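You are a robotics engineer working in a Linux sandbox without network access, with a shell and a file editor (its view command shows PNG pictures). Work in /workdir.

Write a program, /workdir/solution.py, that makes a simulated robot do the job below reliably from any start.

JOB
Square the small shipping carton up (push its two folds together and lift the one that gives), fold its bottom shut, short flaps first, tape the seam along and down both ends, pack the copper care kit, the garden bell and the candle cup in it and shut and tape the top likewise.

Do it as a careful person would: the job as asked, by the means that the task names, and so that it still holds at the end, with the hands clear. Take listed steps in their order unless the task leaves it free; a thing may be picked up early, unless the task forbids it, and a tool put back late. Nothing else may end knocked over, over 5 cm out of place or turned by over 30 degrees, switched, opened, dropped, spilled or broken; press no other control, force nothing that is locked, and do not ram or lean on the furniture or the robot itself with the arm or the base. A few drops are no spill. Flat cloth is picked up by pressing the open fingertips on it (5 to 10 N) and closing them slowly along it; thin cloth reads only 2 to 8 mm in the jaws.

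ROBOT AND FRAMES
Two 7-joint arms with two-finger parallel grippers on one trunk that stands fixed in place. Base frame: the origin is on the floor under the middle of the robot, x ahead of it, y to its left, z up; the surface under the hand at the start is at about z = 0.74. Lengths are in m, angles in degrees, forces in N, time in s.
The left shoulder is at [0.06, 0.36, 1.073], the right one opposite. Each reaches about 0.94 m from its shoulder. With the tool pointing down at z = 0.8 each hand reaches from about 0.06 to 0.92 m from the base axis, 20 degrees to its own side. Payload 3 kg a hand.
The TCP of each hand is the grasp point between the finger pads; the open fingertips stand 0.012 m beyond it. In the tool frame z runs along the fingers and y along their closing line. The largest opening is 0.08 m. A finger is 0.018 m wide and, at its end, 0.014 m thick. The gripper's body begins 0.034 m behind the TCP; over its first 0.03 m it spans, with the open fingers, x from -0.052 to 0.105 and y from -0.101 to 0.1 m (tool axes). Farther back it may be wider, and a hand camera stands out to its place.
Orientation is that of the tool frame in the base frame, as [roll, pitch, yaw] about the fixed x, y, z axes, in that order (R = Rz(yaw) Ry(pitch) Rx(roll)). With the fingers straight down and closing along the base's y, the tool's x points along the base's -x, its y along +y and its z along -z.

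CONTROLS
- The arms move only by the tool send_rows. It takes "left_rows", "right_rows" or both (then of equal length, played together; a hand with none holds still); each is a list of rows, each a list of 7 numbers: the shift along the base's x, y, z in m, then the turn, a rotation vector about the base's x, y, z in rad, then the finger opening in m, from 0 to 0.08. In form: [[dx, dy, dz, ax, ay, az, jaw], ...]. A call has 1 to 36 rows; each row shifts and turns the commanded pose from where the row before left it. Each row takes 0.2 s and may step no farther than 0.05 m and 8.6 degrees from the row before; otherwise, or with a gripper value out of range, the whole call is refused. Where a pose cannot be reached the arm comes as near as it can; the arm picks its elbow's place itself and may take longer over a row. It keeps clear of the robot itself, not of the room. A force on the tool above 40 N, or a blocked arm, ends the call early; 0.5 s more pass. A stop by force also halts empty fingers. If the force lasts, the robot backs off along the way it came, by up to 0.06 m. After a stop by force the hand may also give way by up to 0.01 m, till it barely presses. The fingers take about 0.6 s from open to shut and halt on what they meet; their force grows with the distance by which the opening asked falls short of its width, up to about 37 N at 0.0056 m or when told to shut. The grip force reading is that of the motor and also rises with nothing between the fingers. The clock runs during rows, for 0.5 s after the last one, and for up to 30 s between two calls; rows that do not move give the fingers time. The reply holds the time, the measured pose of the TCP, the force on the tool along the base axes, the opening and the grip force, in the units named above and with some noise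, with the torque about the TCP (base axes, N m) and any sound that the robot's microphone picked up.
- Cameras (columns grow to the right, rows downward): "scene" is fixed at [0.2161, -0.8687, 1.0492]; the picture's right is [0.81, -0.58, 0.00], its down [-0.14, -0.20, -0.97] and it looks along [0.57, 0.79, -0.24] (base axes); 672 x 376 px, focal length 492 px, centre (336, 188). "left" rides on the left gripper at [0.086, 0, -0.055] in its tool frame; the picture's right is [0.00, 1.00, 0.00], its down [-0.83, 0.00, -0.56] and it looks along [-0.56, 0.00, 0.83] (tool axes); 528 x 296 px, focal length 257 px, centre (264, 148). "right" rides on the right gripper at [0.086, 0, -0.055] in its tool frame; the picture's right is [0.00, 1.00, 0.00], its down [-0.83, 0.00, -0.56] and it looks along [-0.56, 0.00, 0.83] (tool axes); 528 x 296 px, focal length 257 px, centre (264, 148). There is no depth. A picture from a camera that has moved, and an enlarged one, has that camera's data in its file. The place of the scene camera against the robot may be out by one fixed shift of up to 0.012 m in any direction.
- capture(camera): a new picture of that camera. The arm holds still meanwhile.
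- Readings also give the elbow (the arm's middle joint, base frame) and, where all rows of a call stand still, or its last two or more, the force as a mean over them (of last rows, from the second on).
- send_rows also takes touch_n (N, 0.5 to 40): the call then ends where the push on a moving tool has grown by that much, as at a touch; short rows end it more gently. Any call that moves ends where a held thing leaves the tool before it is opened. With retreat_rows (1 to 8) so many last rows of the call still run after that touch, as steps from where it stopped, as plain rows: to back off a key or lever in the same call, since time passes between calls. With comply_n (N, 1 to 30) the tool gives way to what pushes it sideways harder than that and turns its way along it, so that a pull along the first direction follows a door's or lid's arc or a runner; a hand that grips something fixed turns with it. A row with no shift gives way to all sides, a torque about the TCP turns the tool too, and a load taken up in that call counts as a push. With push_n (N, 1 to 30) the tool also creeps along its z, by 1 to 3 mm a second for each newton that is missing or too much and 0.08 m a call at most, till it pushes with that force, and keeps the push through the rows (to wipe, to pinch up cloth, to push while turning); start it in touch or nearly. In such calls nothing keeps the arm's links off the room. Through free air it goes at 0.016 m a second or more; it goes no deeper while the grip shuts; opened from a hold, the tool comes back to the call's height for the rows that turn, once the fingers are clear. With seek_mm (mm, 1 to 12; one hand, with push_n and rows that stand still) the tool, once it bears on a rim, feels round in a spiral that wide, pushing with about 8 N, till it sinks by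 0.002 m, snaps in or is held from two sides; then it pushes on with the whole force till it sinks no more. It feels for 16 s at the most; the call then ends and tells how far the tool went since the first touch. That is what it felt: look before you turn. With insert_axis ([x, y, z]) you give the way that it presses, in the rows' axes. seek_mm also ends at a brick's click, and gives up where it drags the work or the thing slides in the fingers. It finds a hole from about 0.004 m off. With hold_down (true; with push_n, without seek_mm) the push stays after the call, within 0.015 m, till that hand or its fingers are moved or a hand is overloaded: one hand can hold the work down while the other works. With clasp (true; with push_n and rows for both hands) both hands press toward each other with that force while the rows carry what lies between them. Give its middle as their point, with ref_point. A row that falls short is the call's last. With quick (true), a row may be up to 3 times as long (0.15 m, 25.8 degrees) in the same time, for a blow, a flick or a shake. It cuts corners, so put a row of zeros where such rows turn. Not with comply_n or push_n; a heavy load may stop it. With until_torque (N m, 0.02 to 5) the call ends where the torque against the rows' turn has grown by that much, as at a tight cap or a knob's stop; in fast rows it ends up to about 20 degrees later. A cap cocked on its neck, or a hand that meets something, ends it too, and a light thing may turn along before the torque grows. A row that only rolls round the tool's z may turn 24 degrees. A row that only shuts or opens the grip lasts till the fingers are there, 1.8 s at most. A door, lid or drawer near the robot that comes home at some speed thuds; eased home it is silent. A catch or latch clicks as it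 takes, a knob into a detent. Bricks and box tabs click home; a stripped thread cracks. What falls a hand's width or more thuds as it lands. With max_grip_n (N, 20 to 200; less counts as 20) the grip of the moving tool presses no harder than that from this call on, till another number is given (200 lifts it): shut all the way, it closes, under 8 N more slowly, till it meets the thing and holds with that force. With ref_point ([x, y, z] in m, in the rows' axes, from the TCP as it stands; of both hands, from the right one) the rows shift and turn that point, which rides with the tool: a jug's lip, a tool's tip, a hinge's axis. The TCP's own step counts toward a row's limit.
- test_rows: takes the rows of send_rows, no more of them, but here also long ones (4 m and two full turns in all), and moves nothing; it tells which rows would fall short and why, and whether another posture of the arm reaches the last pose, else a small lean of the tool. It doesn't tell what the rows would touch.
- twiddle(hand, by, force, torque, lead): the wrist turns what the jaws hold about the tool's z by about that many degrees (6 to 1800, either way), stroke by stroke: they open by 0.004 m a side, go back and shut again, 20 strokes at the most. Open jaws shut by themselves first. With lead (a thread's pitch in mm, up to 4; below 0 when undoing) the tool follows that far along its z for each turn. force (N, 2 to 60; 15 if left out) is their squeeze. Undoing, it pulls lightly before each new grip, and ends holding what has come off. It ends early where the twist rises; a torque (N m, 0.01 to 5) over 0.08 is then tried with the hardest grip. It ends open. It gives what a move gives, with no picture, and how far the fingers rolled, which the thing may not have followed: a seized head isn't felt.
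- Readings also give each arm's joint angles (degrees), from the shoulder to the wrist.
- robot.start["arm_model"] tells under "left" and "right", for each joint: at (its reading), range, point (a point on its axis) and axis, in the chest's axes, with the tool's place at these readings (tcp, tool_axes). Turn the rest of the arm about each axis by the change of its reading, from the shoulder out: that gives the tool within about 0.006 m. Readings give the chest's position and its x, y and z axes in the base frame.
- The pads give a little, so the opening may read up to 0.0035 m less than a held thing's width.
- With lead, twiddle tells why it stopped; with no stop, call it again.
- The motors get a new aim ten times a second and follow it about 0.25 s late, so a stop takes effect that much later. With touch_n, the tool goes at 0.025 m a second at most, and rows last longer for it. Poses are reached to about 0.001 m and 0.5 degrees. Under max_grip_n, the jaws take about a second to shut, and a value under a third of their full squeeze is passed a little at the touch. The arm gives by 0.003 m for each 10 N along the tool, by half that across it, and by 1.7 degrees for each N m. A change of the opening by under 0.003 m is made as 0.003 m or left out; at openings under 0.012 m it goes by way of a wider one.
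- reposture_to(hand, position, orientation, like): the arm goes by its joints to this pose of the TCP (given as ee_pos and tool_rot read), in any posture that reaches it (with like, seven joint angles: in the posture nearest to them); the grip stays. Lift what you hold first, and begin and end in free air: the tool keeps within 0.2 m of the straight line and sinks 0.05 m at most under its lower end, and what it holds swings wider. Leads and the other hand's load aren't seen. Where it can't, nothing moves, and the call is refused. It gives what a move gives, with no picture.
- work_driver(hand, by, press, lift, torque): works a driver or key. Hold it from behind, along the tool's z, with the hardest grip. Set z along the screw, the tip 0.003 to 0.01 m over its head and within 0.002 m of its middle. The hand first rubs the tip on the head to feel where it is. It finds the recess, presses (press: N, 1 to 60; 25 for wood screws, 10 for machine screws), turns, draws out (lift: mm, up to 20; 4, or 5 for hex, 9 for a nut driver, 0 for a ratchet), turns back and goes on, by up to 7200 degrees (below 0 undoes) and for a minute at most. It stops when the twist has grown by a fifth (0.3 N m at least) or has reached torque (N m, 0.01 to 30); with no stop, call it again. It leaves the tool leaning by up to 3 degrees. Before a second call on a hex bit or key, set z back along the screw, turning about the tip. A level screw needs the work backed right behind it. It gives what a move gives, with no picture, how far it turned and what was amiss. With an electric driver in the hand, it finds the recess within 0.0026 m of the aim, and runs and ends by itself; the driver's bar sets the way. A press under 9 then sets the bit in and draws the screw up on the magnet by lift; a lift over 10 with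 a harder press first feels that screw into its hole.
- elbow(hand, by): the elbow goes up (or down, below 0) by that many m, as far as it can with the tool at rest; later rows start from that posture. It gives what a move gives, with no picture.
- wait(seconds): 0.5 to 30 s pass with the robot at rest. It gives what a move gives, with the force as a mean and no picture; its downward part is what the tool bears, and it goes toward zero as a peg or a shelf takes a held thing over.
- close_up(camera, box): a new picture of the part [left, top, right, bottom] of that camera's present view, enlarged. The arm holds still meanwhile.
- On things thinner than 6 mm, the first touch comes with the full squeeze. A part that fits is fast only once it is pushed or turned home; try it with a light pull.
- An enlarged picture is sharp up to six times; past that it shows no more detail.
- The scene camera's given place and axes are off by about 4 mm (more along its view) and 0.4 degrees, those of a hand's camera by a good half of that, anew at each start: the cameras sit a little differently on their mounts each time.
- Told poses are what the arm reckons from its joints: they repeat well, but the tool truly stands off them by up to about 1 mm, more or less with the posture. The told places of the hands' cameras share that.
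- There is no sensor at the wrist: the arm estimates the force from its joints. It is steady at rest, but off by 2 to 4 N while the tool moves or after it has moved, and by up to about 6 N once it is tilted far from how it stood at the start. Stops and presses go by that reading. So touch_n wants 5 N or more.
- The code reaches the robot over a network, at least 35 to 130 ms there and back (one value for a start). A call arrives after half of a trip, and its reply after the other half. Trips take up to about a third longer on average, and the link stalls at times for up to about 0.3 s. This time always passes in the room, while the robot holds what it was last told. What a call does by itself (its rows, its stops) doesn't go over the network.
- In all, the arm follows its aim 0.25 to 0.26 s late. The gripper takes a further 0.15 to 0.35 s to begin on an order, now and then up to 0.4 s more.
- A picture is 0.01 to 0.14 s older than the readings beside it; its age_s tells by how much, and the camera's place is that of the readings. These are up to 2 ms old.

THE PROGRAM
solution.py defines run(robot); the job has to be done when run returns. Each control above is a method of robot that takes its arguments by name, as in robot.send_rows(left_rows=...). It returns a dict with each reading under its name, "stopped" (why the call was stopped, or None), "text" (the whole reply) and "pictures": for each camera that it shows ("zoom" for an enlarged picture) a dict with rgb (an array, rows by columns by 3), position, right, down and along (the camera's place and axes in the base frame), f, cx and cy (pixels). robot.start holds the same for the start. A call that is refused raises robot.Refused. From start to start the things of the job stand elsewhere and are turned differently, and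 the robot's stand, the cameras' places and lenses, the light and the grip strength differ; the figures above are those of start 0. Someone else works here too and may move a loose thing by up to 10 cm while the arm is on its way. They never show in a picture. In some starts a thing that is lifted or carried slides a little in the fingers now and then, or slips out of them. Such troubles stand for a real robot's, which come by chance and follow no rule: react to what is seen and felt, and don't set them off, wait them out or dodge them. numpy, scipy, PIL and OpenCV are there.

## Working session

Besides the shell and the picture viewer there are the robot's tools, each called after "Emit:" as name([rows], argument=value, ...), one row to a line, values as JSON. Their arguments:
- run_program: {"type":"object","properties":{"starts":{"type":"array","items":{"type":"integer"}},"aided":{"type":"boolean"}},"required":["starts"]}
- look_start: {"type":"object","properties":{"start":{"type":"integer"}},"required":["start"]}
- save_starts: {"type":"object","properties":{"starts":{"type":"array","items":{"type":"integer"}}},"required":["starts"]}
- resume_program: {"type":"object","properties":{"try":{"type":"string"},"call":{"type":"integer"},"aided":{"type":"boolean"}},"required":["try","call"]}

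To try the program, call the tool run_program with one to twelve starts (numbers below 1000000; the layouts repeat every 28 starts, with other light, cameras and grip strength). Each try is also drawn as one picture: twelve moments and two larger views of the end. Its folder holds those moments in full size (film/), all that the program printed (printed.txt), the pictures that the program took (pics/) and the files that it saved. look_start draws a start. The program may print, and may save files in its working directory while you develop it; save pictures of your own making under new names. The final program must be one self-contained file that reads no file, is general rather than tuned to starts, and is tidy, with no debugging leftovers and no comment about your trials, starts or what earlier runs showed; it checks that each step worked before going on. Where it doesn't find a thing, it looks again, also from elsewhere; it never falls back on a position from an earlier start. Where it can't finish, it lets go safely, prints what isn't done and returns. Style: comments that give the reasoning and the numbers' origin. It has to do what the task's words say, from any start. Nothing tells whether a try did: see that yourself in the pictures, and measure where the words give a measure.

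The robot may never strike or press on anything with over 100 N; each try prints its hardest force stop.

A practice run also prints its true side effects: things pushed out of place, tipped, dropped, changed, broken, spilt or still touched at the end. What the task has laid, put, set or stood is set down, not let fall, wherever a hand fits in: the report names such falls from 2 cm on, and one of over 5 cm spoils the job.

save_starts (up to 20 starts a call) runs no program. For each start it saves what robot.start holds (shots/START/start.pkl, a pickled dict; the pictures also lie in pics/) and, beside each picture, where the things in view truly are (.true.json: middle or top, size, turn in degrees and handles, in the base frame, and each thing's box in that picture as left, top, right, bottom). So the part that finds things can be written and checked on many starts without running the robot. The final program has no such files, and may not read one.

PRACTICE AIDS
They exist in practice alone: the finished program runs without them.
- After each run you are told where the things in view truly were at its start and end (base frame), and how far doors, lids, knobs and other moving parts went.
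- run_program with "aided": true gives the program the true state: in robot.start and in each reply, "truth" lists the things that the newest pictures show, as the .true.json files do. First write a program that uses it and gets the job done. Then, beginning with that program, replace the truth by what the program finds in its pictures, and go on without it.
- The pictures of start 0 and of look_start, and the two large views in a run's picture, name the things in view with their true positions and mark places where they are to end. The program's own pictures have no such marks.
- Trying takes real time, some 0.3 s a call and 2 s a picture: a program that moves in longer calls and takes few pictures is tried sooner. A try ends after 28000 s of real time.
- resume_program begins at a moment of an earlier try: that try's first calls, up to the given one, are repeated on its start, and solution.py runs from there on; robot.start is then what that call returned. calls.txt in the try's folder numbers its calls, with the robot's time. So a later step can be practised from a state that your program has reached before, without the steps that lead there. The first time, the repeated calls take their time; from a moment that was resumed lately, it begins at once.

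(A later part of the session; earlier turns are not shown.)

Emit:
run_program(starts=[6,7,15,16,18,19,20,21,23,24,26,27], aided=true)

```text
start 6: the program ran to its end; ended at 698 s after 384 calls; force stops 0; side effects: none; picture: runs/071_start6/film.png
truly, at the start (base frame, m): small shipping carton middle [0.748, -0.161, 0.742], turned -90.0 degrees; copper care kit middle [0.725, 0.039, 0.756], turned 18.0 degrees; small shipping carton inside top [0.698, -0.161, 0.818], turned -90.0 degrees; garden bell middle [0.837, 0.063, 0.765], turned -103.0 degrees; candle cup middle [0.73, 0.147, 0.759], turned -70.0 degrees; small shipping carton front bottom flap middle [0.654, -0.162, 0.742], turned to 0.0 degrees (shut 90.0, open 0.0); small shipping carton left bottom flap middle [0.658, -0.126, 0.748], turned to 0.0 degrees (shut 90.0, open 0.0); small shipping carton back bottom flap middle [0.654, -0.311, 0.751], turned to 0.0 degrees (shut 90.0, open 0.0); small shipping carton right bottom flap middle [0.658, -0.347, 0.744], turned to -0.0 degrees (shut 90.0, open 0.0); small shipping carton left wall middle [0.748, -0.126, 0.748], turned to 2.0 degrees (shut 90.0, open 0.0); small shipping carton back wall middle [0.748, -0.311, 0.751], turned to 178.0 degrees (shut 90.0, open 0.0); small shipping carton right wall middle [0.748, -0.347, 0.744], turned to 2.0 degrees (shut 90.0, open 0.0); small shipping carton left top flap middle [0.838, -0.126, 0.748], turned to 0.0 degrees (shut 90.0, open 0.0); small shipping carton front top flap middle [0.842, -0.161, 0.742], turned to 0.0 degrees (shut 90.0, open 0.0); small shipping carton back top flap middle [0.842, -0.311, 0.751], turned to 0.0 degrees (shut 90.0, open 0.0)
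truly, at the end (base frame, m): small shipping carton middle [0.675, -0.02, 0.797], turned 0.0 degrees; small shipping carton front top flap middle [0.675, -0.059, 0.853], turned to 90.4 degrees (shut 90.0, open 0.0); small shipping carton left top flap middle [0.605, -0.096, 0.847], turned to 93.6 degrees (shut 90.0, open 0.0); small shipping carton back top flap middle [0.682, -0.136, 0.853], turned to 90.3 degrees (shut 90.0, open 0.0); small shipping carton left wall middle [0.567, -0.098, 0.797], turned to 87.5 degrees (shut 90.0, open 0.0); small shipping carton back wall middle [0.683, -0.174, 0.797], turned to 92.5 degrees (shut 90.0, open 0.0)
truly, parts that move: small shipping carton front bottom flap turns from 90 (shut) to 0 (open) degrees: 0 at the start, 0 to 90.4 on the way, 90 at the end; small shipping carton left bottom flap turns from 90 (shut) to 0 (open) degrees: 0 at the start, 0 to 158.9 on the way, 91 at the end; small shipping carton back bottom flap turns from 90 (shut) to 0 (open) degrees: 0 at the start, -4.7 to 90.4 on the way, 90 at the end; small shipping carton right bottom flap turns from 90 (shut) to 0 (open) degrees: -0 at the start, -0 to 159.1 on the way, 90.8 at the end; small shipping carton left wall turns from 90 (shut) to 0 (open) degrees: 2 at the start, 2 to 131 on the way, 87.5 at the end; small shipping carton back wall turns from 90 (shut) to 0 (open) degrees: 178 at the start, 49 to 178 on the way, 92.5 at the end; small shipping carton right wall turns from 90 (shut) to 0 (open) degrees: 2 at the start, 2 to 131 on the way, 87.5 at the end; small shipping carton left top flap turns from 90 (shut) to 0 (open) degrees: 0 at the start, 0 to 157.7 on the way, 93.6 at the end
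ok 15 calls 384

start 7: the program ran to its end; ended at 798 s after 436 calls; force stops 0; side effects: none; picture: runs/071_start7/film.png
truly, at the start (base frame, m): small shipping carton middle [0.76, -0.193, 0.742], turned -91.0 degrees; copper care kit middle [0.8, 0.232, 0.756], turned 109.0 degrees; small shipping carton inside top [0.711, -0.192, 0.818], turned -91.0 degrees; garden bell middle [0.777, 0.04, 0.765], turned -12.0 degrees; candle cup middle [0.704, 0.251, 0.759], turned 57.0 degrees; small shipping carton front bottom flap middle [0.666, -0.191, 0.742], turned to 0.0 degrees (shut 90.0, open 0.0); small shipping carton back bottom flap middle [0.664, -0.341, 0.751], turned to 0.0 degrees (shut 90.0, open 0.0); small shipping carton left bottom flap middle [0.671, -0.156, 0.748], turned to 0.0 degrees (shut 90.0, open 0.0); small shipping carton right bottom flap middle [0.667, -0.376, 0.744], turned to -0.0 degrees (shut 90.0, open 0.0); small shipping carton back wall middle [0.758, -0.343, 0.751], turned to 178.0 degrees (shut 90.0, open 0.0); small shipping carton left wall middle [0.761, -0.158, 0.748], turned to 2.0 degrees (shut 90.0, open 0.0); small shipping carton left top flap middle [0.851, -0.159, 0.748], turned to 0.0 degrees (shut 90.0, open 0.0); small shipping carton front top flap middle [0.854, -0.194, 0.742], turned to 0.0 degrees (shut 90.0, open 0.0); small shipping carton back top flap middle [0.852, -0.344, 0.751], turned to 0.0 degrees (shut 90.0, open 0.0)
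truly, at the end (base frame, m): small shipping carton middle [0.678, -0.019, 0.797], turned 1.0 degrees; small shipping carton front top flap middle [0.678, -0.057, 0.853], turned to 90.4 degrees (shut 90.0, open 0.0); small shipping carton left top flap middle [0.608, -0.095, 0.847], turned to 93.7 degrees (shut 90.0, open 0.0); small shipping carton back top flap middle [0.685, -0.134, 0.853], turned to 90.2 degrees (shut 90.0, open 0.0); small shipping carton left wall middle [0.57, -0.097, 0.797], turned to 87.5 degrees (shut 90.0, open 0.0); small shipping carton back wall middle [0.686, -0.173, 0.797], turned to 92.5 degrees (shut 90.0, open 0.0)
truly, parts that move: small shipping carton front bottom flap turns from 90 (shut) to 0 (open) degrees: 0 at the start, 0 to 90.4 on the way, 90 at the end; small shipping carton back bottom flap turns from 90 (shut) to 0 (open) degrees: 0 at the start, -5.2 to 90.4 on the way, 90 at the end; small shipping carton left bottom flap turns from 90 (shut) to 0 (open) degrees: 0 at the start, 0 to 159.3 on the way, 91.1 at the end; small shipping carton right bottom flap turns from 90 (shut) to 0 (open) degrees: -0 at the start, -0 to 158.5 on the way, 90.2 at the end; small shipping carton back wall turns from 90 (shut) to 0 (open) degrees: 178 at the start, 49.8 to 178 on the way, 92.5 at the end; small shipping carton left wall turns from 90 (shut) to 0 (open) degrees: 2 at the start, 2 to 130.2 on the way, 87.5 at the end; small shipping carton left top flap turns from 90 (shut) to 0 (open) degrees: 0 at the start, 0 to 158.3 on the way, 93.7 at the end; small shipping carton front top flap turns from 90 (shut) to 0 (open) degrees: 0 at the start, -118.9 to 90.4 on the way, 90.4 at the end
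Trying to tape the top: the strip does not reach from wall to wall
ok 15 calls 436

start 15: the program ran to its end; ended at 833 s after 453 calls; force stops 0; side effects: none; picture: runs/071_start15/film.png
truly, at the start (base frame, m): small shipping carton middle [0.716, -0.172, 0.742], turned -113.0 degrees; copper care kit middle [0.702, 0.065, 0.756], turned -130.0 degrees; small shipping carton inside top [0.671, -0.153, 0.818], turned -113.0 degrees; garden bell middle [0.879, -0.043, 0.765], turned 36.0 degrees; candle cup middle [0.664, 0.196, 0.759], turned -12.0 degrees; small shipping carton back bottom flap middle [0.571, -0.273, 0.751], turned to 0.0 degrees (shut 90.0, open 0.0); small shipping carton right bottom flap middle [0.561, -0.307, 0.744], turned to -0.0 degrees (shut 90.0, open 0.0); small shipping carton back wall middle [0.658, -0.31, 0.751], turned to 178.0 degrees (shut 90.0, open 0.0); small shipping carton back top flap middle [0.744, -0.347, 0.751], turned to 0.0 degrees (shut 90.0, open 0.0); small shipping carton front bottom flap middle [0.63, -0.135, 0.742], turned to 0.0 degrees (shut 90.0, open 0.0); small shipping carton left bottom flap middle [0.647, -0.105, 0.748], turned to 0.0 degrees (shut 90.0, open 0.0); small shipping carton left wall middle [0.73, -0.14, 0.748], turned to 2.0 degrees (shut 90.0, open 0.0); small shipping carton front top flap middle [0.803, -0.209, 0.742], turned to 0.0 degrees (shut 90.0, open 0.0); small shipping carton left top flap middle [0.813, -0.175, 0.748], turned to 0.0 degrees (shut 90.0, open 0.0)
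truly, at the end (base frame, m): small shipping carton middle [0.674, -0.015, 0.797], turned 3.0 degrees; small shipping carton front top flap middle [0.676, -0.053, 0.853], turned to 90.4 degrees (shut 90.0, open 0.0); small shipping carton left top flap middle [0.607, -0.093, 0.846], turned to 94.0 degrees (shut 90.0, open 0.0); small shipping carton back top flap middle [0.686, -0.13, 0.853], turned to 90.2 degrees (shut 90.0, open 0.0); small shipping carton left wall middle [0.569, -0.097, 0.797], turned to 87.5 degrees (shut 90.0, open 0.0); small shipping carton back wall middle [0.688, -0.168, 0.797], turned to 92.5 degrees (shut 90.0, open 0.0)
truly, parts that move: small shipping carton back bottom flap turns from 90 (shut) to 0 (open) degrees: 0 at the start, -4.8 to 90.4 on the way, 90 at the end; small shipping carton right bottom flap turns from 90 (shut) to 0 (open) degrees: -0 at the start, -0 to 155.2 on the way, 89.7 at the end; small shipping carton back wall turns from 90 (shut) to 0 (open) degrees: 178 at the start, 49.9 to 178 on the way, 92.5 at the end; small shipping carton back top flap turns from 90 (shut) to 0 (open) degrees: 0 at the start, -118.6 to 90.5 on the way, 90.2 at the end; small shipping carton front bottom flap turns from 90 (shut) to 0 (open) degrees: 0 at the start, 0 to 90.5 on the way, 90 at the end; small shipping carton left bottom flap turns from 90 (shut) to 0 (open) degrees: 0 at the start, 0 to 164.4 on the way, 93.9 at the end; small shipping carton left wall turns from 90 (shut) to 0 (open) degrees: 2 at the start, 2 to 130.1 on the way, 87.5 at the end; small shipping carton front top flap turns from 90 (shut) to 0 (open) degrees: 0 at the start, -118.8 to 90.4 on the way, 90.4 at the end
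Trying to tape the top: the strip does not reach from wall to wall
ok 15 calls 453

start 16: the program ran to its end; ended at 123 s after 96 calls; force stops 0; side effects: none; picture: runs/071_start16/film.png
truly, at the start (base frame, m): small shipping carton middle [0.732, -0.263, 0.742], turned -106.0 degrees; copper care kit middle [0.605, 0.09, 0.756], turned -166.0 degrees; small shipping carton inside top [0.684, -0.249, 0.818], turned -106.0 degrees; garden bell middle [0.652, -0.053, 0.765], turned 115.0 degrees; candle cup middle [0.73, 0.2, 0.759], turned -156.0 degrees; small shipping carton back bottom flap middle [0.6, -0.381, 0.751], turned to 0.0 degrees (shut 90.0, open 0.0); small shipping carton right bottom flap middle [0.594, -0.415, 0.744], turned to -0.0 degrees (shut 90.0, open 0.0); small shipping carton back wall middle [0.69, -0.407, 0.751], turned to 178.0 degrees (shut 90.0, open 0.0); small shipping carton front bottom flap middle [0.641, -0.237, 0.742], turned to 0.0 degrees (shut 90.0, open 0.0); small shipping carton left bottom flap middle [0.655, -0.204, 0.748], turned to 0.0 degrees (shut 90.0, open 0.0); small shipping carton back top flap middle [0.78, -0.433, 0.751], turned to 0.0 degrees (shut 90.0, open 0.0); small shipping carton left wall middle [0.741, -0.229, 0.748], turned to 2.0 degrees (shut 90.0, open 0.0); small shipping carton front top flap middle [0.822, -0.289, 0.742], turned to 0.0 degrees (shut 90.0, open 0.0); red tape gun middle [0.724, -0.656, 0.769], turned 10.0 degrees; small shipping carton left top flap middle [0.828, -0.254, 0.748], turned to 0.0 degrees (shut 90.0, open 0.0)
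truly, at the end (base frame, m): small shipping carton middle [0.732, -0.263, 0.742], turned -106.0 degrees; copper care kit middle [0.6, 0.081, 0.756], turned -90.0 degrees; small shipping carton inside top [0.684, -0.249, 0.818], turned -106.0 degrees; garden bell middle [0.619, 0.211, 0.765], turned 115.0 degrees; candle cup middle [0.73, 0.2, 0.759], turned -156.0 degrees; small shipping carton left bottom flap middle [0.655, -0.204, 0.748], turned to 0.0 degrees (shut 90.0, open 0.0); small shipping carton front bottom flap middle [0.641, -0.237, 0.742], turned to 0.0 degrees (shut 90.0, open 0.0); small shipping carton left wall middle [0.741, -0.229, 0.748], turned to 2.0 degrees (shut 90.0, open 0.0); small shipping carton left top flap middle [0.828, -0.254, 0.748], turned to 0.0 degrees (shut 90.0, open 0.0)
truly, parts that move: small shipping carton back bottom flap turns from 90 (shut) to 0 (open) degrees: 0 at the start, 0 to 0 on the way, 0 at the end; small shipping carton right bottom flap turns from 90 (shut) to 0 (open) degrees: -0 at the start, -0 to -0 on the way, -0 at the end; small shipping carton back wall turns from 90 (shut) to 0 (open) degrees: 178 at the start, 178 to 178 on the way, 178 at the end; small shipping carton front bottom flap turns from 90 (shut) to 0 (open) degrees: 0 at the start, 0 to 0 on the way, 0 at the end; small shipping carton left bottom flap turns from 90 (shut) to 0 (open) degrees: 0 at the start, 0 to 0 on the way, 0 at the end; small shipping carton back top flap turns from 90 (shut) to 0 (open) degrees: 0 at the start, 0 to 0 on the way, 0 at the end; small shipping carton left wall turns from 90 (shut) to 0 (open) degrees: 2 at the start, 2 to 2 on the way, 2 at the end; small shipping carton front top flap turns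 from 90 (shut) to 0 (open) degrees: 0 at the start, 0 to 0 on the way, 0 at the end
Trying to move the goods aside: a pose was out of reach
Getting clear: a pose was out of reach
Getting clear: a pose was out of reach
Getting clear: a pose was out of reach
Getting clear: a pose was out of reach
Trying to move the goods aside: a pose was out of reach
Getting clear: a pose was out of reach
Getting clear: a pose was out of reach
Getting clear: a pose was out of reach
Getting clear: a pose was out of reach
Trying to move the goods aside: a pose was out of reach
Getting clear: a pose was out of reach
Getting clear: a pose was out of reach
Getting clear: a pose was out of reach
Getting clear: a pose was out of reach
Trying to move the goods aside: a pose was out of reach
Getting clear: a pose was out of reach
Getting clear: a pose was out of reach
Getting clear: a pose was out of reach
Getting clear: a pose was out of reach
Trying to move the goods aside: a pose was out of reach
Getting clear: a pose was out of reach
Getting clear: a pose was out of reach
Getting clear: a pose was out of reach
Getting clear: a pose was out of reach
FAILED 1 move the goods aside call 96 RuntimeError('gave up')

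start 18: the program ran to its end; ended at 766 s after 427 calls; force stops 1, the hardest at 40 N; side effects: none; picture: runs/071_start18/film.png
truly, at the start (base frame, m): small shipping carton middle [0.675, -0.175, 0.742], turned -73.0 degrees; copper care kit middle [0.645, 0.029, 0.756], turned -173.0 degrees; small shipping carton inside top [0.627, -0.189, 0.818], turned -73.0 degrees; garden bell middle [0.766, 0.152, 0.765], turned 9.0 degrees; candle cup middle [0.81, 0.057, 0.759], turned 147.0 degrees; small shipping carton back bottom flap middle [0.629, -0.346, 0.751], turned to 0.0 degrees (shut 90.0, open 0.0); small shipping carton front bottom flap middle [0.585, -0.202, 0.742], turned to 0.0 degrees (shut 90.0, open 0.0); small shipping carton back wall middle [0.718, -0.318, 0.751], turned to 178.0 degrees (shut 90.0, open 0.0); small shipping carton left bottom flap middle [0.579, -0.168, 0.748], turned to 0.0 degrees (shut 90.0, open 0.0); small shipping carton left wall middle [0.665, -0.141, 0.748], turned to 2.0 degrees (shut 90.0, open 0.0); small shipping carton back top flap middle [0.808, -0.291, 0.751], turned to 0.0 degrees (shut 90.0, open 0.0); small shipping carton front top flap middle [0.765, -0.148, 0.742], turned to 0.0 degrees (shut 90.0, open 0.0); small shipping carton left top flap middle [0.751, -0.115, 0.748], turned to 0.0 degrees (shut 90.0, open 0.0)
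truly, at the end (base frame, m): small shipping carton middle [0.676, -0.021, 0.797], turned 1.0 degrees; small shipping carton front top flap middle [0.676, -0.059, 0.853], turned to 90.4 degrees (shut 90.0, open 0.0); small shipping carton left top flap middle [0.606, -0.097, 0.846], turned to 94.5 degrees (shut 90.0, open 0.0); small shipping carton back top flap middle [0.683, -0.136, 0.853], turned to 90.3 degrees (shut 90.0, open 0.0); small shipping carton left wall middle [0.568, -0.099, 0.797], turned to 87.4 degrees (shut 90.0, open 0.0); small shipping carton back wall middle [0.684, -0.174, 0.797], turned to 92.6 degrees (shut 90.0, open 0.0); small shipping carton right top flap middle [0.754, -0.098, 0.846], turned to 94.1 degrees (shut 90.0, open 0.0)
truly, parts that move: small shipping carton back bottom flap turns from 90 (shut) to 0 (open) degrees: 0 at the start, -4.9 to 90.5 on the way, 90 at the end; small shipping carton front bottom flap turns from 90 (shut) to 0 (open) degrees: 0 at the start, 0 to 90.4 on the way, 90 at the end; small shipping carton back wall turns from 90 (shut) to 0 (open) degrees: 178 at the start, 49.2 to 178 on the way, 92.6 at the end; small shipping carton left bottom flap turns from 90 (shut) to 0 (open) degrees: 0 at the start, 0 to 159.6 on the way, 91.2 at the end; small shipping carton left wall turns from 90 (shut) to 0 (open) degrees: 2 at the start, 2 to 130.8 on the way, 87.4 at the end; small shipping carton back top flap turns from 90 (shut) to 0 (open) degrees: 0 at the start, -119.4 to 90.4 on the way, 90.3 at the end; small shipping carton front top flap turns from 90 (shut) to 0 (open) degrees: 0 at the start, -118 to 90.4 on the way, 90.4 at the end; small shipping carton left top flap turns from 90 (shut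) to 0 (open) degrees: 0 at the start, 0 to 159.6 on the way, 94.5 at the end
Trying to square the carton up: stopped in row 5 (left hand): the force on the tool passed its limit at 40 N (the readings are from after the stop); the commanded pose is now the measured one
Trying to pack the bell: the bell is not where it was
Trying to pack the bell: stopped in row 10 (left hand): the held thing left the tool; the commanded pose is now the measured one
ok 15 calls 427

start 19: the program ran to its end; ended at 691 s after 369 calls; force stops 0; side effects: none; picture: runs/071_start19/film.png
truly, at the start (base frame, m): small shipping carton middle [0.69, -0.075, 0.742], turned -90.0 degrees; copper care kit middle [0.69, 0.22, 0.756], turned -10.0 degrees; small shipping carton inside top [0.64, -0.075, 0.818], turned -90.0 degrees; garden bell middle [0.592, 0.172, 0.765], turned 28.0 degrees; candle cup middle [0.819, 0.252, 0.759], turned 115.0 degrees; small shipping carton back bottom flap middle [0.596, -0.225, 0.751], turned to 0.0 degrees (shut 90.0, open 0.0); small shipping carton back wall middle [0.69, -0.225, 0.751], turned to 178.0 degrees (shut 90.0, open 0.0); small shipping carton front bottom flap middle [0.596, -0.075, 0.742], turned to 0.0 degrees (shut 90.0, open 0.0); small shipping carton left bottom flap middle [0.6, -0.04, 0.748], turned to 0.0 degrees (shut 90.0, open 0.0); small shipping carton back top flap middle [0.784, -0.225, 0.751], turned to 0.0 degrees (shut 90.0, open 0.0); small shipping carton left wall middle [0.69, -0.04, 0.748], turned to 2.0 degrees (shut 90.0, open 0.0); small shipping carton front top flap middle [0.784, -0.075, 0.742], turned to 0.0 degrees (shut 90.0, open 0.0); small shipping carton left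 top flap middle [0.78, -0.04, 0.748], turned to 0.0 degrees (shut 90.0, open 0.0); red tape gun middle [0.724, -0.506, 0.769], turned 10.0 degrees; carton leaflet middle [1.029, -0.15, 0.873], turned -90.0 degrees
truly, at the end (base frame, m): small shipping carton middle [0.677, -0.02, 0.797], turned 0.0 degrees; small shipping carton front top flap middle [0.677, -0.059, 0.853], turned to 90.4 degrees (shut 90.0, open 0.0); small shipping carton left top flap middle [0.607, -0.096, 0.846], turned to 94.1 degrees (shut 90.0, open 0.0); small shipping carton back top flap middle [0.684, -0.136, 0.853], turned to 90.3 degrees (shut 90.0, open 0.0); small shipping carton left wall middle [0.569, -0.098, 0.797], turned to 87.5 degrees (shut 90.0, open 0.0); small shipping carton back wall middle [0.685, -0.174, 0.797], turned to 92.5 degrees (shut 90.0, open 0.0)
truly, parts that move: small shipping carton back bottom flap turns from 90 (shut) to 0 (open) degrees: 0 at the start, -5.2 to 90.5 on the way, 90 at the end; small shipping carton back wall turns from 90 (shut) to 0 (open) degrees: 178 at the start, 49.7 to 178 on the way, 92.5 at the end; small shipping carton front bottom flap turns from 90 (shut) to 0 (open) degrees: 0 at the start, 0 to 90.4 on the way, 90 at the end; small shipping carton left bottom flap turns from 90 (shut) to 0 (open) degrees: 0 at the start, 0 to 156.7 on the way, 89.7 at the end; small shipping carton back top flap turns from 90 (shut) to 0 (open) degrees: 0 at the start, -118.5 to 90.4 on the way, 90.3 at the end; small shipping carton left wall turns from 90 (shut) to 0 (open) degrees: 2 at the start, 2 to 130.3 on the way, 87.5 at the end; small shipping carton front top flap turns from 90 (shut) to 0 (open) degrees: 0 at the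 start, -118.9 to 90.4 on the way, 90.4 at the end; small shipping carton left top flap turns from 90 (shut) to 0 (open) degrees: 0 at the start, 0 to 158.4 on the way, 94.1 at the end
Trying to move the goods aside: a finger came down on the kit
ok 15 calls 369

start 20: the program ran to its end; ended at 691 s after 369 calls; force stops 0; side effects: none; picture: runs/071_start20/film.png
truly, at the start (base frame, m): small shipping carton middle [0.69, -0.075, 0.742], turned -90.0 degrees; copper care kit middle [0.715, 0.345, 0.756], turned 86.0 degrees; small shipping carton inside top [0.64, -0.075, 0.818], turned -90.0 degrees; garden bell middle [0.826, 0.197, 0.765], turned -48.0 degrees; candle cup middle [0.55, 0.226, 0.759], turned -122.0 degrees; small shipping carton back bottom flap middle [0.596, -0.225, 0.751], turned to 0.0 degrees (shut 90.0, open 0.0); small shipping carton right bottom flap middle [0.6, -0.26, 0.744], turned to -0.0 degrees (shut 90.0, open 0.0); small shipping carton front bottom flap middle [0.596, -0.075, 0.742], turned to 0.0 degrees (shut 90.0, open 0.0); small shipping carton back wall middle [0.69, -0.225, 0.751], turned to 178.0 degrees (shut 90.0, open 0.0); small shipping carton left bottom flap middle [0.6, -0.04, 0.748], turned to 0.0 degrees (shut 90.0, open 0.0); small shipping carton right wall middle [0.69, -0.26, 0.744], turned to 2.0 degrees (shut 90.0, open 0.0); small shipping carton left wall middle [0.69, -0.04, 0.748], turned to 2.0 degrees (shut 90.0, open 0.0); small shipping carton back top flap middle [0.784, -0.225, 0.751], turned to 0.0 degrees (shut 90.0, open 0.0); small shipping carton right top flap middle [0.78, -0.26, 0.744], turned to -0.0 degrees (shut 90.0, open 0.0); small shipping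 carton front top flap middle [0.784, -0.075, 0.742], turned to 0.0 degrees (shut 90.0, open 0.0); small shipping carton left top flap middle [0.78, -0.04, 0.748], turned to 0.0 degrees (shut 90.0, open 0.0)
truly, at the end (base frame, m): small shipping carton middle [0.675, -0.02, 0.797], turned 1.0 degrees; small shipping carton front top flap middle [0.675, -0.058, 0.853], turned to 90.4 degrees (shut 90.0, open 0.0); small shipping carton left top flap middle [0.605, -0.096, 0.846], turned to 94.2 degrees (shut 90.0, open 0.0); small shipping carton back top flap middle [0.683, -0.135, 0.853], turned to 90.3 degrees (shut 90.0, open 0.0); small shipping carton left wall middle [0.567, -0.098, 0.797], turned to 87.5 degrees (shut 90.0, open 0.0); small shipping carton back wall middle [0.683, -0.174, 0.797], turned to 92.5 degrees (shut 90.0, open 0.0)
truly, parts that move: small shipping carton back bottom flap turns from 90 (shut) to 0 (open) degrees: 0 at the start, -4.8 to 90.5 on the way, 90 at the end; small shipping carton right bottom flap turns from 90 (shut) to 0 (open) degrees: -0 at the start, -0 to 160.2 on the way, 91.7 at the end; small shipping carton front bottom flap turns from 90 (shut) to 0 (open) degrees: 0 at the start, 0 to 90.4 on the way, 90 at the end; small shipping carton back wall turns from 90 (shut) to 0 (open) degrees: 178 at the start, 49.6 to 178 on the way, 92.5 at the end; small shipping carton left bottom flap turns from 90 (shut) to 0 (open) degrees: 0 at the start, 0 to 159.6 on the way, 91.5 at the end; small shipping carton right wall turns from 90 (shut) to 0 (open) degrees: 2 at the start, 2 to 130.4 on the way, 87.5 at the end; small shipping carton left wall turns from 90 (shut) to 0 (open) degrees: 2 at the start, 2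 to 130.4 on the way, 87.5 at the end; small shipping carton back top flap turns from 90 (shut) to 0 (open) degrees: 0 at the start, -120.3 to 90.4 on the way, 90.3 at the end
Trying to pack the bell: the bell is not between the fingers
ok 15 calls 369

start 21: the program ran to its end; ended at 685 s after 370 calls; force stops 0; side effects: none; picture: runs/071_start21/film.png
truly, at the start (base frame, m): small shipping carton middle [0.694, -0.042, 0.742], turned -77.0 degrees; copper care kit middle [0.769, 0.205, 0.756], turned -148.0 degrees; small shipping carton inside top [0.646, -0.054, 0.818], turned -77.0 degrees; garden bell middle [0.892, 0.261, 0.765], turned 164.0 degrees; candle cup middle [0.641, 0.161, 0.759], turned 141.0 degrees; small shipping carton back bottom flap middle [0.637, -0.21, 0.751], turned to 0.0 degrees (shut 90.0, open 0.0); small shipping carton front bottom flap middle [0.603, -0.064, 0.742], turned to 0.0 degrees (shut 90.0, open 0.0); small shipping carton left bottom flap middle [0.598, -0.029, 0.748], turned to 0.0 degrees (shut 90.0, open 0.0); small shipping carton right bottom flap middle [0.649, -0.243, 0.744], turned to -0.0 degrees (shut 90.0, open 0.0); small shipping carton back wall middle [0.728, -0.188, 0.751], turned to 178.0 degrees (shut 90.0, open 0.0); small shipping carton left wall middle [0.686, -0.008, 0.748], turned to 2.0 degrees (shut 90.0, open 0.0); small shipping carton right wall middle [0.737, -0.222, 0.744], turned to 2.0 degrees (shut 90.0, open 0.0); small shipping carton back top flap middle [0.82, -0.166, 0.751], turned to 0.0 degrees (shut 90.0, open 0.0); small shipping carton left top flap middle [0.773, 0.013, 0.748], turned to 0.0 degrees (shut 90.0, open 0.0); small shipping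 carton front top flap middle [0.785, -0.021, 0.742], turned to 0.0 degrees (shut 90.0, open 0.0); small shipping carton right top flap middle [0.824, -0.201, 0.744], turned to -0.0 degrees (shut 90.0, open 0.0)
truly, at the end (base frame, m): small shipping carton middle [0.675, -0.019, 0.797], turned 1.0 degrees; small shipping carton front top flap middle [0.676, -0.057, 0.853], turned to 90.4 degrees (shut 90.0, open 0.0); small shipping carton left top flap middle [0.606, -0.095, 0.846], turned to 94.5 degrees (shut 90.0, open 0.0); small shipping carton back top flap middle [0.684, -0.134, 0.853], turned to 90.3 degrees (shut 90.0, open 0.0); small shipping carton left wall middle [0.568, -0.098, 0.797], turned to 87.5 degrees (shut 90.0, open 0.0); small shipping carton back wall middle [0.685, -0.172, 0.797], turned to 92.5 degrees (shut 90.0, open 0.0)
truly, parts that move: small shipping carton back bottom flap turns from 90 (shut) to 0 (open) degrees: 0 at the start, -4.9 to 90.5 on the way, 90 at the end; small shipping carton front bottom flap turns from 90 (shut) to 0 (open) degrees: 0 at the start, 0 to 90.4 on the way, 90 at the end; small shipping carton left bottom flap turns from 90 (shut) to 0 (open) degrees: 0 at the start, 0 to 156.4 on the way, 89.8 at the end; small shipping carton right bottom flap turns from 90 (shut) to 0 (open) degrees: -0 at the start, -0 to 162.2 on the way, 92.5 at the end; small shipping carton back wall turns from 90 (shut) to 0 (open) degrees: 178 at the start, 49.8 to 178 on the way, 92.5 at the end; small shipping carton left wall turns from 90 (shut) to 0 (open) degrees: 2 at the start, 2 to 130.2 on the way, 87.5 at the end; small shipping carton right wall turns from 90 (shut) to 0 (open) degrees: 2 at the start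, 2 to 130.2 on the way, 87.5 at the end; small shipping carton back top flap turns from 90 (shut) to 0 (open) degrees: 0 at the start, -120 to 90.4 on the way, 90.3 at the end
ok 15 calls 370

start 23: the program ran to its end; ended at 738 s after 388 calls; force stops 1, the hardest at 40 N; side effects: none; picture: runs/071_start23/film.png
truly, at the start (base frame, m): small shipping carton middle [0.695, -0.109, 0.742], turned -94.0 degrees; copper care kit middle [0.817, 0.084, 0.756], turned 144.0 degrees; small shipping carton inside top [0.645, -0.105, 0.818], turned -94.0 degrees; garden bell middle [0.761, 0.328, 0.765], turned 106.0 degrees; candle cup middle [0.709, 0.126, 0.759], turned -168.0 degrees; small shipping carton back bottom flap middle [0.59, -0.251, 0.751], turned to 0.0 degrees (shut 90.0, open 0.0); small shipping carton right bottom flap middle [0.591, -0.286, 0.744], turned to -0.0 degrees (shut 90.0, open 0.0); small shipping carton back wall middle [0.683, -0.258, 0.751], turned to 178.0 degrees (shut 90.0, open 0.0); small shipping carton front bottom flap middle [0.601, -0.101, 0.742], turned to 0.0 degrees (shut 90.0, open 0.0); small shipping carton left bottom flap middle [0.608, -0.067, 0.748], turned to 0.0 degrees (shut 90.0, open 0.0); small shipping carton left wall middle [0.698, -0.074, 0.748], turned to 2.0 degrees (shut 90.0, open 0.0); small shipping carton back top flap middle [0.777, -0.265, 0.751], turned to 0.0 degrees (shut 90.0, open 0.0); small shipping carton left top flap middle [0.787, -0.081, 0.748], turned to 0.0 degrees (shut 90.0, open 0.0); small shipping carton front top flap middle [0.788, -0.116, 0.742], turned to 0.0 degrees (shut 90.0, open 0.0)
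truly, at the end (base frame, m): small shipping carton middle [0.673, -0.02, 0.797], turned 1.0 degrees; small shipping carton front top flap middle [0.674, -0.058, 0.853], turned to 90.4 degrees (shut 90.0, open 0.0); small shipping carton left top flap middle [0.604, -0.096, 0.847], turned to 93.7 degrees (shut 90.0, open 0.0); small shipping carton back top flap middle [0.681, -0.135, 0.853], turned to 90.2 degrees (shut 90.0, open 0.0); small shipping carton left wall middle [0.566, -0.099, 0.797], turned to 87.4 degrees (shut 90.0, open 0.0); small shipping carton back wall middle [0.682, -0.173, 0.797], turned to 92.6 degrees (shut 90.0, open 0.0)
truly, parts that move: small shipping carton back bottom flap turns from 90 (shut) to 0 (open) degrees: 0 at the start, -3.2 to 90.4 on the way, 90 at the end; small shipping carton right bottom flap turns from 90 (shut) to 0 (open) degrees: -0 at the start, -0 to 160.1 on the way, 91.4 at the end; small shipping carton back wall turns from 90 (shut) to 0 (open) degrees: 178 at the start, 49.7 to 178 on the way, 92.6 at the end; small shipping carton front bottom flap turns from 90 (shut) to 0 (open) degrees: 0 at the start, 0 to 90.4 on the way, 90 at the end; small shipping carton left bottom flap turns from 90 (shut) to 0 (open) degrees: 0 at the start, 0 to 159.5 on the way, 91.5 at the end; small shipping carton left wall turns from 90 (shut) to 0 (open) degrees: 2 at the start, 2 to 130.3 on the way, 87.4 at the end; small shipping carton back top flap turns from 90 (shut) to 0 (open) degrees: 0 at the start, -119.1 to 90.4 on the way, 90.2 at the end; small shipping carton left top flap turns from 90 (shut) to 0 (open) degrees: 0 at the start, 0 to 157.7 on the way, 93.7 at the end
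Trying to square the carton up: stopped in row 5 (left hand): the force on the tool passed its limit at 40 N (the readings are from after the stop); the commanded pose is now the measured one
ok 15 calls 388

start 24: the program ran to its end; ended at 130 s after 82 calls; force stops 0; side effects: none; picture: runs/071_start24/film.png
truly, at the start (base frame, m): small shipping carton middle [0.74, -0.125, 0.742], turned -90.0 degrees; copper care kit middle [0.701, 0.26, 0.756], turned 138.0 degrees; small shipping carton inside top [0.69, -0.125, 0.818], turned -90.0 degrees; garden bell middle [0.735, 0.13, 0.765], turned 176.0 degrees; candle cup middle [0.856, 0.165, 0.759], turned -140.0 degrees; small shipping carton back bottom flap middle [0.646, -0.275, 0.751], turned to 0.0 degrees (shut 90.0, open 0.0); small shipping carton front bottom flap middle [0.646, -0.125, 0.742], turned to 0.0 degrees (shut 90.0, open 0.0); small shipping carton left bottom flap middle [0.65, -0.09, 0.748], turned to 0.0 degrees (shut 90.0, open 0.0); small shipping carton back wall middle [0.74, -0.275, 0.751], turned to 178.0 degrees (shut 90.0, open 0.0); small shipping carton left wall middle [0.74, -0.09, 0.748], turned to 2.0 degrees (shut 90.0, open 0.0); small shipping carton left top flap middle [0.83, -0.09, 0.748], turned to 0.0 degrees (shut 90.0, open 0.0); small shipping carton back top flap middle [0.834, -0.275, 0.751], turned to 0.0 degrees (shut 90.0, open 0.0); small shipping carton front top flap middle [0.834, -0.125, 0.742], turned to 0.0 degrees (shut 90.0, open 0.0)
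truly, at the end (base frame, m): small shipping carton middle [0.74, -0.125, 0.742], turned -90.0 degrees; copper care kit middle [0.701, 0.26, 0.756], turned 138.0 degrees; small shipping carton inside top [0.69, -0.125, 0.818], turned -90.0 degrees; garden bell middle [0.786, 0.336, 0.765], turned 176.0 degrees; candle cup middle [0.918, 0.097, 0.759], turned -140.0 degrees
truly, parts that move: small shipping carton back bottom flap turns from 90 (shut) to 0 (open) degrees: 0 at the start, 0 to 0 on the way, 0 at the end; small shipping carton front bottom flap turns from 90 (shut) to 0 (open) degrees: 0 at the start, 0 to 0 on the way, 0 at the end; small shipping carton left bottom flap turns from 90 (shut) to 0 (open) degrees: 0 at the start, 0 to 0 on the way, 0 at the end; small shipping carton back wall turns from 90 (shut) to 0 (open) degrees: 178 at the start, 178 to 178 on the way, 178 at the end; small shipping carton left wall turns from 90 (shut) to 0 (open) degrees: 2 at the start, 2 to 2 on the way, 2 at the end; small shipping carton left top flap turns from 90 (shut) to 0 (open) degrees: 0 at the start, 0 to 0 on the way, 0 at the end; small shipping carton back top flap turns from 90 (shut) to 0 (open) degrees: 0 at the start, 0 to 0 on the way, 0 at the end; small shipping carton front top flap turns from 90 (shut) to 0 (open) degrees: 0 at the start, 0 to 0 on the way, 0 at the end
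Trying to move the goods aside: a pose was out of reach
Trying to move the goods aside: the cup is not between the fingers
Trying to move the goods aside: there is no way to move the goods aside
Trying to move the goods aside: there is no way to move the goods aside
Trying to move the goods aside: there is no way to move the goods aside
FAILED 1 move the goods aside call 82 RuntimeError('gave up')

start 26: the program ran to its end; ended at 504 s after 301 calls; force stops 0; side effects: none; picture: runs/071_start26/film.png
truly, at the start (base frame, m): small shipping carton middle [0.722, -0.269, 0.742], turned -90.0 degrees; copper care kit middle [0.605, 0.007, 0.756], turned 9.0 degrees; small shipping carton inside top [0.672, -0.269, 0.818], turned -90.0 degrees; garden bell middle [0.713, 0.052, 0.765], turned 152.0 degrees; candle cup middle [0.714, -0.079, 0.759], turned 115.0 degrees; small shipping carton back bottom flap middle [0.627, -0.418, 0.751], turned to 0.0 degrees (shut 90.0, open 0.0); small shipping carton front bottom flap middle [0.628, -0.268, 0.742], turned to 0.0 degrees (shut 90.0, open 0.0); small shipping carton back wall middle [0.721, -0.419, 0.751], turned to 178.0 degrees (shut 90.0, open 0.0); small shipping carton left bottom flap middle [0.632, -0.233, 0.748], turned to 0.0 degrees (shut 90.0, open 0.0); small shipping carton left wall middle [0.722, -0.234, 0.748], turned to 2.0 degrees (shut 90.0, open 0.0); small shipping carton back top flap middle [0.815, -0.419, 0.751], turned to 0.0 degrees (shut 90.0, open 0.0); small shipping carton front top flap middle [0.815, -0.269, 0.742], turned to 0.0 degrees (shut 90.0, open 0.0); small shipping carton left top flap middle [0.812, -0.234, 0.748], turned to 0.0 degrees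 (shut 90.0, open 0.0); red tape gun middle [0.711, -0.682, 0.769], turned -7.0 degrees
truly, at the end (base frame, m): small shipping carton middle [0.674, -0.023, 0.871], turned 179.0 degrees; copper care kit middle [0.581, 0.214, 0.756], turned 90.0 degrees; small shipping carton inside top [0.672, -0.1, 0.921], turned 179.0 degrees; garden bell middle [0.773, 0.193, 0.765], turned 152.0 degrees; candle cup middle [0.673, 0.194, 0.759], turned 114.0 degrees; small shipping carton back bottom flap middle [0.665, -0.146, 0.95], turned to 53.3 degrees (shut 90.0, open 0.0); small shipping carton front bottom flap middle [0.673, -0.054, 0.95], turned to 53.3 degrees (shut 90.0, open 0.0); small shipping carton right bottom flap middle [0.595, -0.1, 0.92], turned to 94.7 degrees (shut 90.0, open 0.0); small shipping carton back wall middle [0.664, -0.177, 0.871], turned to 92.6 degrees (shut 90.0, open 0.0); small shipping carton right wall middle [0.557, -0.098, 0.871], turned to 87.4 degrees (shut 90.0, open 0.0); small shipping carton left bottom flap middle [0.743, -0.1, 0.92], turned to 94.3 degrees (shut 90.0, open 0.0); small shipping carton left wall middle [0.781, -0.102, 0.871], turned to 87.4 degrees (shut 90.0, open 0.0)
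truly, parts that move: small shipping carton back bottom flap turns from 90 (shut) to 0 (open) degrees: 0 at the start, -4.9 to 90.4 on the way, 53.3 at the end; small shipping carton front bottom flap turns from 90 (shut) to 0 (open) degrees: 0 at the start, 0 to 90.4 on the way, 53.3 at the end; small shipping carton back wall turns from 90 (shut) to 0 (open) degrees: 178 at the start, 49.4 to 178 on the way, 92.6 at the end; small shipping carton left bottom flap turns from 90 (shut) to 0 (open) degrees: 0 at the start, 0 to 159.6 on the way, 94.3 at the end; small shipping carton left wall turns from 90 (shut) to 0 (open) degrees: 2 at the start, 2 to 130.6 on the way, 87.4 at the end; small shipping carton back top flap turns from 90 (shut) to 0 (open) degrees: 0 at the start, -0.2 to 2.1 on the way, 1.3 at the end; small shipping carton front top flap turns from 90 (shut) to 0 (open) degrees: 0 at the start, -0.4 to 0.7 on the way, 0.2 at the end; small shipping carton left top flap turns from 90 (shut) to 0 (open) degrees: 0 at the start, 0 to 0 on the way, 0 at the end
Trying to tape the bottom: the gun does not sit in the fingers as it should
Trying to tape the bottom: stopped in row 8 (right hand): the held thing left the tool; the commanded pose is now the measured one
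Trying to tape the bottom: the gun does not sit in the fingers as it should
Trying to tape the bottom: the gun does not sit in the fingers as it should
Trying to tape the bottom: the gun does not sit in the fingers as it should
FAILED 6 tape the bottom call 301 RuntimeError('gave up')

start 27: the program ran to its end; ended at 126 s after 82 calls; force stops 0; side effects: none; picture: runs/071_start27/film.png
truly, at the start (base frame, m): small shipping carton middle [0.667, -0.135, 0.742], turned -74.0 degrees; copper care kit middle [0.673, 0.143, 0.756], turned -35.0 degrees; small shipping carton inside top [0.619, -0.149, 0.818], turned -74.0 degrees; garden bell middle [0.818, 0.067, 0.765], turned 56.0 degrees; candle cup middle [0.895, 0.205, 0.759], turned -89.0 degrees; small shipping carton left bottom flap middle [0.571, -0.126, 0.748], turned to 0.0 degrees (shut 90.0, open 0.0); small shipping carton front bottom flap middle [0.577, -0.161, 0.742], turned to 0.0 degrees (shut 90.0, open 0.0); small shipping carton back bottom flap middle [0.617, -0.305, 0.751], turned to 0.0 degrees (shut 90.0, open 0.0); small shipping carton right bottom flap middle [0.631, -0.338, 0.744], turned to -0.0 degrees (shut 90.0, open 0.0); small shipping carton left wall middle [0.657, -0.101, 0.748], turned to 2.0 degrees (shut 90.0, open 0.0); small shipping carton back wall middle [0.708, -0.28, 0.751], turned to 178.0 degrees (shut 90.0, open 0.0); small shipping carton right wall middle [0.717, -0.314, 0.744], turned to 2.0 degrees (shut 90.0, open 0.0); small shipping carton left top flap middle [0.744, -0.077, 0.748], turned to 0.0 degrees (shut 90.0, open 0.0); small shipping carton front top flap middle [0.757, -0.11, 0.742], turned to 0.0 degrees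 (shut 90.0, open 0.0); small shipping carton back top flap middle [0.798, -0.254, 0.751], turned to 0.0 degrees (shut 90.0, open 0.0)
truly, at the end (base frame, m): small shipping carton middle [0.667, -0.135, 0.742], turned -74.0 degrees; copper care kit middle [0.598, 0.268, 0.756], turned -90.0 degrees; small shipping carton inside top [0.619, -0.149, 0.818], turned -74.0 degrees; garden bell middle [0.78, 0.247, 0.765], turned 56.0 degrees; candle cup middle [0.942, 0.224, 0.759], turned -86.0 degrees
truly, parts that move: small shipping carton left bottom flap turns from 90 (shut) to 0 (open) degrees: 0 at the start, 0 to 0 on the way, 0 at the end; small shipping carton front bottom flap turns from 90 (shut) to 0 (open) degrees: 0 at the start, 0 to 0 on the way, 0 at the end; small shipping carton back bottom flap turns from 90 (shut) to 0 (open) degrees: 0 at the start, 0 to 0 on the way, 0 at the end; small shipping carton right bottom flap turns from 90 (shut) to 0 (open) degrees: -0 at the start, -0 to -0 on the way, -0 at the end; small shipping carton left wall turns from 90 (shut) to 0 (open) degrees: 2 at the start, 2 to 2 on the way, 2 at the end; small shipping carton back wall turns from 90 (shut) to 0 (open) degrees: 178 at the start, 178 to 178 on the way, 178 at the end; small shipping carton right wall turns from 90 (shut) to 0 (open) degrees: 2 at the start, 2 to 2 on the way, 2 at the end; small shipping carton left top flap turns from 90 (shut) to 0 (open) degrees: 0 at the start, 0 to 0 on the way, 0 at the end
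Trying to move the goods aside: the cup is not between the fingers
Trying to move the goods aside: there is no way to move the goods aside
Trying to move the goods aside: there is no way to move the goods aside
Trying to move the goods aside: there is no way to move the goods aside
Trying to move the goods aside: there is no way to move the goods aside
FAILED 1 move the goods aside call 82 RuntimeError('gave up')
```

```bash
cd /workdir; f(){ sed -E 's/0\.([0-9]{3})/.\1/g; s/<[a-z_]*:[0-9]*//' | cut -c1-${1:-150}; }; echo 16; grep -m1 -B5 -A4 "^!!" runs/071_start16/log.txt | f 230; for s in 18 23; do echo $s; grep -m1 -B4 "^!!" runs/071_start$s/log.txt | sed -E 's/ q\([^)]*\)//g' | f 130;  grep -m1 -A12 "^!!" runs/071_start$s/log.txt | grep find_ | f; done; for s in 7 15; do echo $s; sed -n '/== 15/,/^!!/p' runs/071_start$s/log.txt | grep -E "tape:.* R p|find_slide|is_taped" | sed -E 's/ q\([^)]*\)//g' | f 100 | cut -d' ' -f1,3- | tail -16; done
```

```text
16
49 [80] park:1246 R p(.600 .080 .834) F(1 -1 -2) g49.8 q(24 44 17 91 -16 48 -42) 
50 [81] set_down:1229 R p(.599 .080 .790) F(-0 -1 -2) g49.8 q(26 49 16 90 -18 44 -41) 
51 [83] set_down:1230 R p(.600 .080 .765) F(0 -1 -1) g49.8 q(26 52 15 89 -18 42 -40) 
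52 [85] set_down:1231 R p(.600 .080 .765) F(0 -1 -1) g79.7 q(26 52 15 89 -18 42 -40) 
53 [86] rest:1073 R p(.600 .080 .894) F(-1 0 -2) g79.7 q(24 39 19 91 -15 52 -42) right hand out of reach, approached as far as the arm can: row 4 (row 4: the arm would meet the other arm; short by 0.04 m and 0.0 degrees)
!! recover <run_path>.Trouble: a pose was out of reach
54 [87] back_off:1060 R p(.600 .080 .894) F(-1 0 -2) g79.7 q(24 39 19 91 -15 52 -42) right hand out of reach, approached as far as the arm can: row 2 (row 2: the arm would meet the other arm; short by .018 m and 0.0 degrees)
55 [88] back_off:1060 R p(.600 .080 .894) F(-1 0 -1) g79.7 q(24 39 19 91 -15 52 -42) right hand out of reach, approached as far as the arm can: row 2 (row 2: the arm would meet the other arm; short by .018 m and 0.0 degrees)
56 [89] back_off:1060 L p(.613 .120 1.197) F(-1 -1 1) g79.5 q(22 16 -0 76 5 98 22) 
57 [92] rest:1073 L p(.536 .072 1.201) F(0 -2 0) g79.5 q(25 -4 6 105 2 74 -20) 
18
   > calibrate lying (.6829 -.1937) yaw 93.7 shear -88.0 flaps (0 0 0 0) err (-0.0 -0.8) 0.7 mounts (3.1 4.3 -2.0 -1.3 1.5 4.5) (-
77 [124] push_folds:1354 L p(.670 .016 .831) F(1 -1 -1) g49.6 R p(.696 -.403 .832) F(-2 0 -0) g50.0 
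   > has_moved False
80 [126] push_folds:1358 L p(.669 .010 .753) F(2 1 1) g49.6 R p(.696 -.396 .760) F(-1 -0 2) g50.0 stopped in row 5 (left hand): th
!! recover <run_path>.Trouble: stopped in row 5 (left hand): the force on the tool passed its limit at 40 N (the readings are from
   > find_flat lying (.6830 -.1934) yaw 93.6 shear -88.0 flaps (0 0 0 0) err (0.1 -0.5) 0.6
   > find_flat lying (.6829 -.1922) yaw 93.6 shear -88.0 flaps (0 0 0 0) err (0.0 0.7) 0.6
   > find_flat lying (.6829 -.1935) yaw 93.5 shear -88.0 flaps (0 0 0 0) err (0.0 -0.6) 0.5
23
   > calibrate lying (.6813 -.0975) yaw 90.5 shear -88.0 flaps (0 0 0 0) err (0.3 0.5) 0.5 mounts (-0.9 0.7 -2.4 -1.8 0.5 -2.0) (-
64 [106] push_folds:1354 L p(.679 .113 .831) F(1 -0 1) g49.9 R p(.683 -.307 .831) F(-1 -2 1) g49.9 
   > has_moved False
67 [108] push_folds:1358 L p(.679 .107 .753) F(1 -0 0) g49.9 R p(.683 -.301 .761) F(-1 -2 3) g49.9 stopped in row 5 (left hand): t
!! recover <run_path>.Trouble: stopped in row 5 (left hand): the force on the tool passed its limit at 40 N (the readings are from
   > find_flat lying (.6811 -.0977) yaw 90.5 shear -88.0 flaps (0 0 0 0) err (0.1 0.3) 0.5
   > find_flat lying (.6817 -.0970) yaw 90.4 shear -88.0 flaps (0 0 0 0) err (0.7 1.0) 0.4
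   > find_flat lying (.6811 -.0980) yaw 90.5 shear -88.0 flaps (0 0 0 0) err (0.1 0.0) 0.5
7
333 tape:1653 R p(.840 -.098 .982) F(4 -1 5) g23.0 
334 tape:1654 R p(.834 -.098 1.021) F(2 -1 -9) g24.0 
335 tape:1656 R p(.814 -.098 1.047) F(2 0 -7) g23.6 
336 tape:1659 R p(.812 -.098 1.039) F(3 0 -6) g23.6 
337 tape:1659 R p(.812 -.098 1.035) F(2 1 -7) g23.6 
338 tape:1659 R p(.812 -.098 1.032) F(3 0 -6) g23.6 
339 tape:1659 R p(.812 -.098 1.029) F(3 0 -6) g23.6 
340 tape:1664 R p(.734 -.098 1.028) F(7 1 -5) g33.2 
345 tape:1671 R p(.604 -.098 1.026) F(-0 -0 -8) g21.9 heard: snap
346 tape:1673 R p(.424 -.098 .961) F(0 1 -7) g21.9 
347 tape:1673 R p(.379 -.097 .884) F(-2 1 -5) g22.1 
348 tape:1674 R p(.392 -.098 .885) F(-3 1 -7) g22.1 
349 tape:1675 R p(.393 -.097 .855) F(-2 0 -7) g22.1 
350 tape:1677 R p(.480 -.098 1.092) F(-1 -0 -8) g21.9 
  > find_slide TROUBLE the gun does not sit in the fingers as it should met 0.08
  > is_taped False
15
364 tape:1645 R p(.834 -.239 .980) F(-2 4 -1) g21.8 
  > find_slide (0.2 -0.5 0.0) met 0.85
366 tape:1650 R p(.845 -.099 .980) F(-3 3 -0) g21.8 
367 tape:1653 R p(.840 -.099 .979) F(3 2 -0) g22.9 
368 tape:1654 R p(.835 -.099 1.025) F(4 5 -1) g23.4 
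369 tape:1656 R p(.814 -.098 1.047) F(-1 3 -3) g21.8 
370 tape:1659 R p(.811 -.098 1.041) F(0 2 4) g21.8 
371 tape:1664 R p(.733 -.100 1.041) F(0 2 7) g21.8 
376 tape:1671 R p(.604 -.103 1.040) F(-2 1 7) g21.8 
377 tape:1673 R p(.425 -.105 .974) F(-2 2 -0) g21.8 
378 tape:1673 R p(.379 -.105 .897) F(-3 2 1) g21.8 
379 tape:1674 R p(.389 -.104 .897) F(-12 2 2) g21.8 
380 tape:1675 R p(.390 -.105 .867) F(-14 2 1) g21.8 
381 tape:1677 R p(.481 -.103 1.104) F(-2 5 -1) g21.8 
  > find_slide (2.6 -0.6 -4.9) met 0.93
  > is_taped False
```

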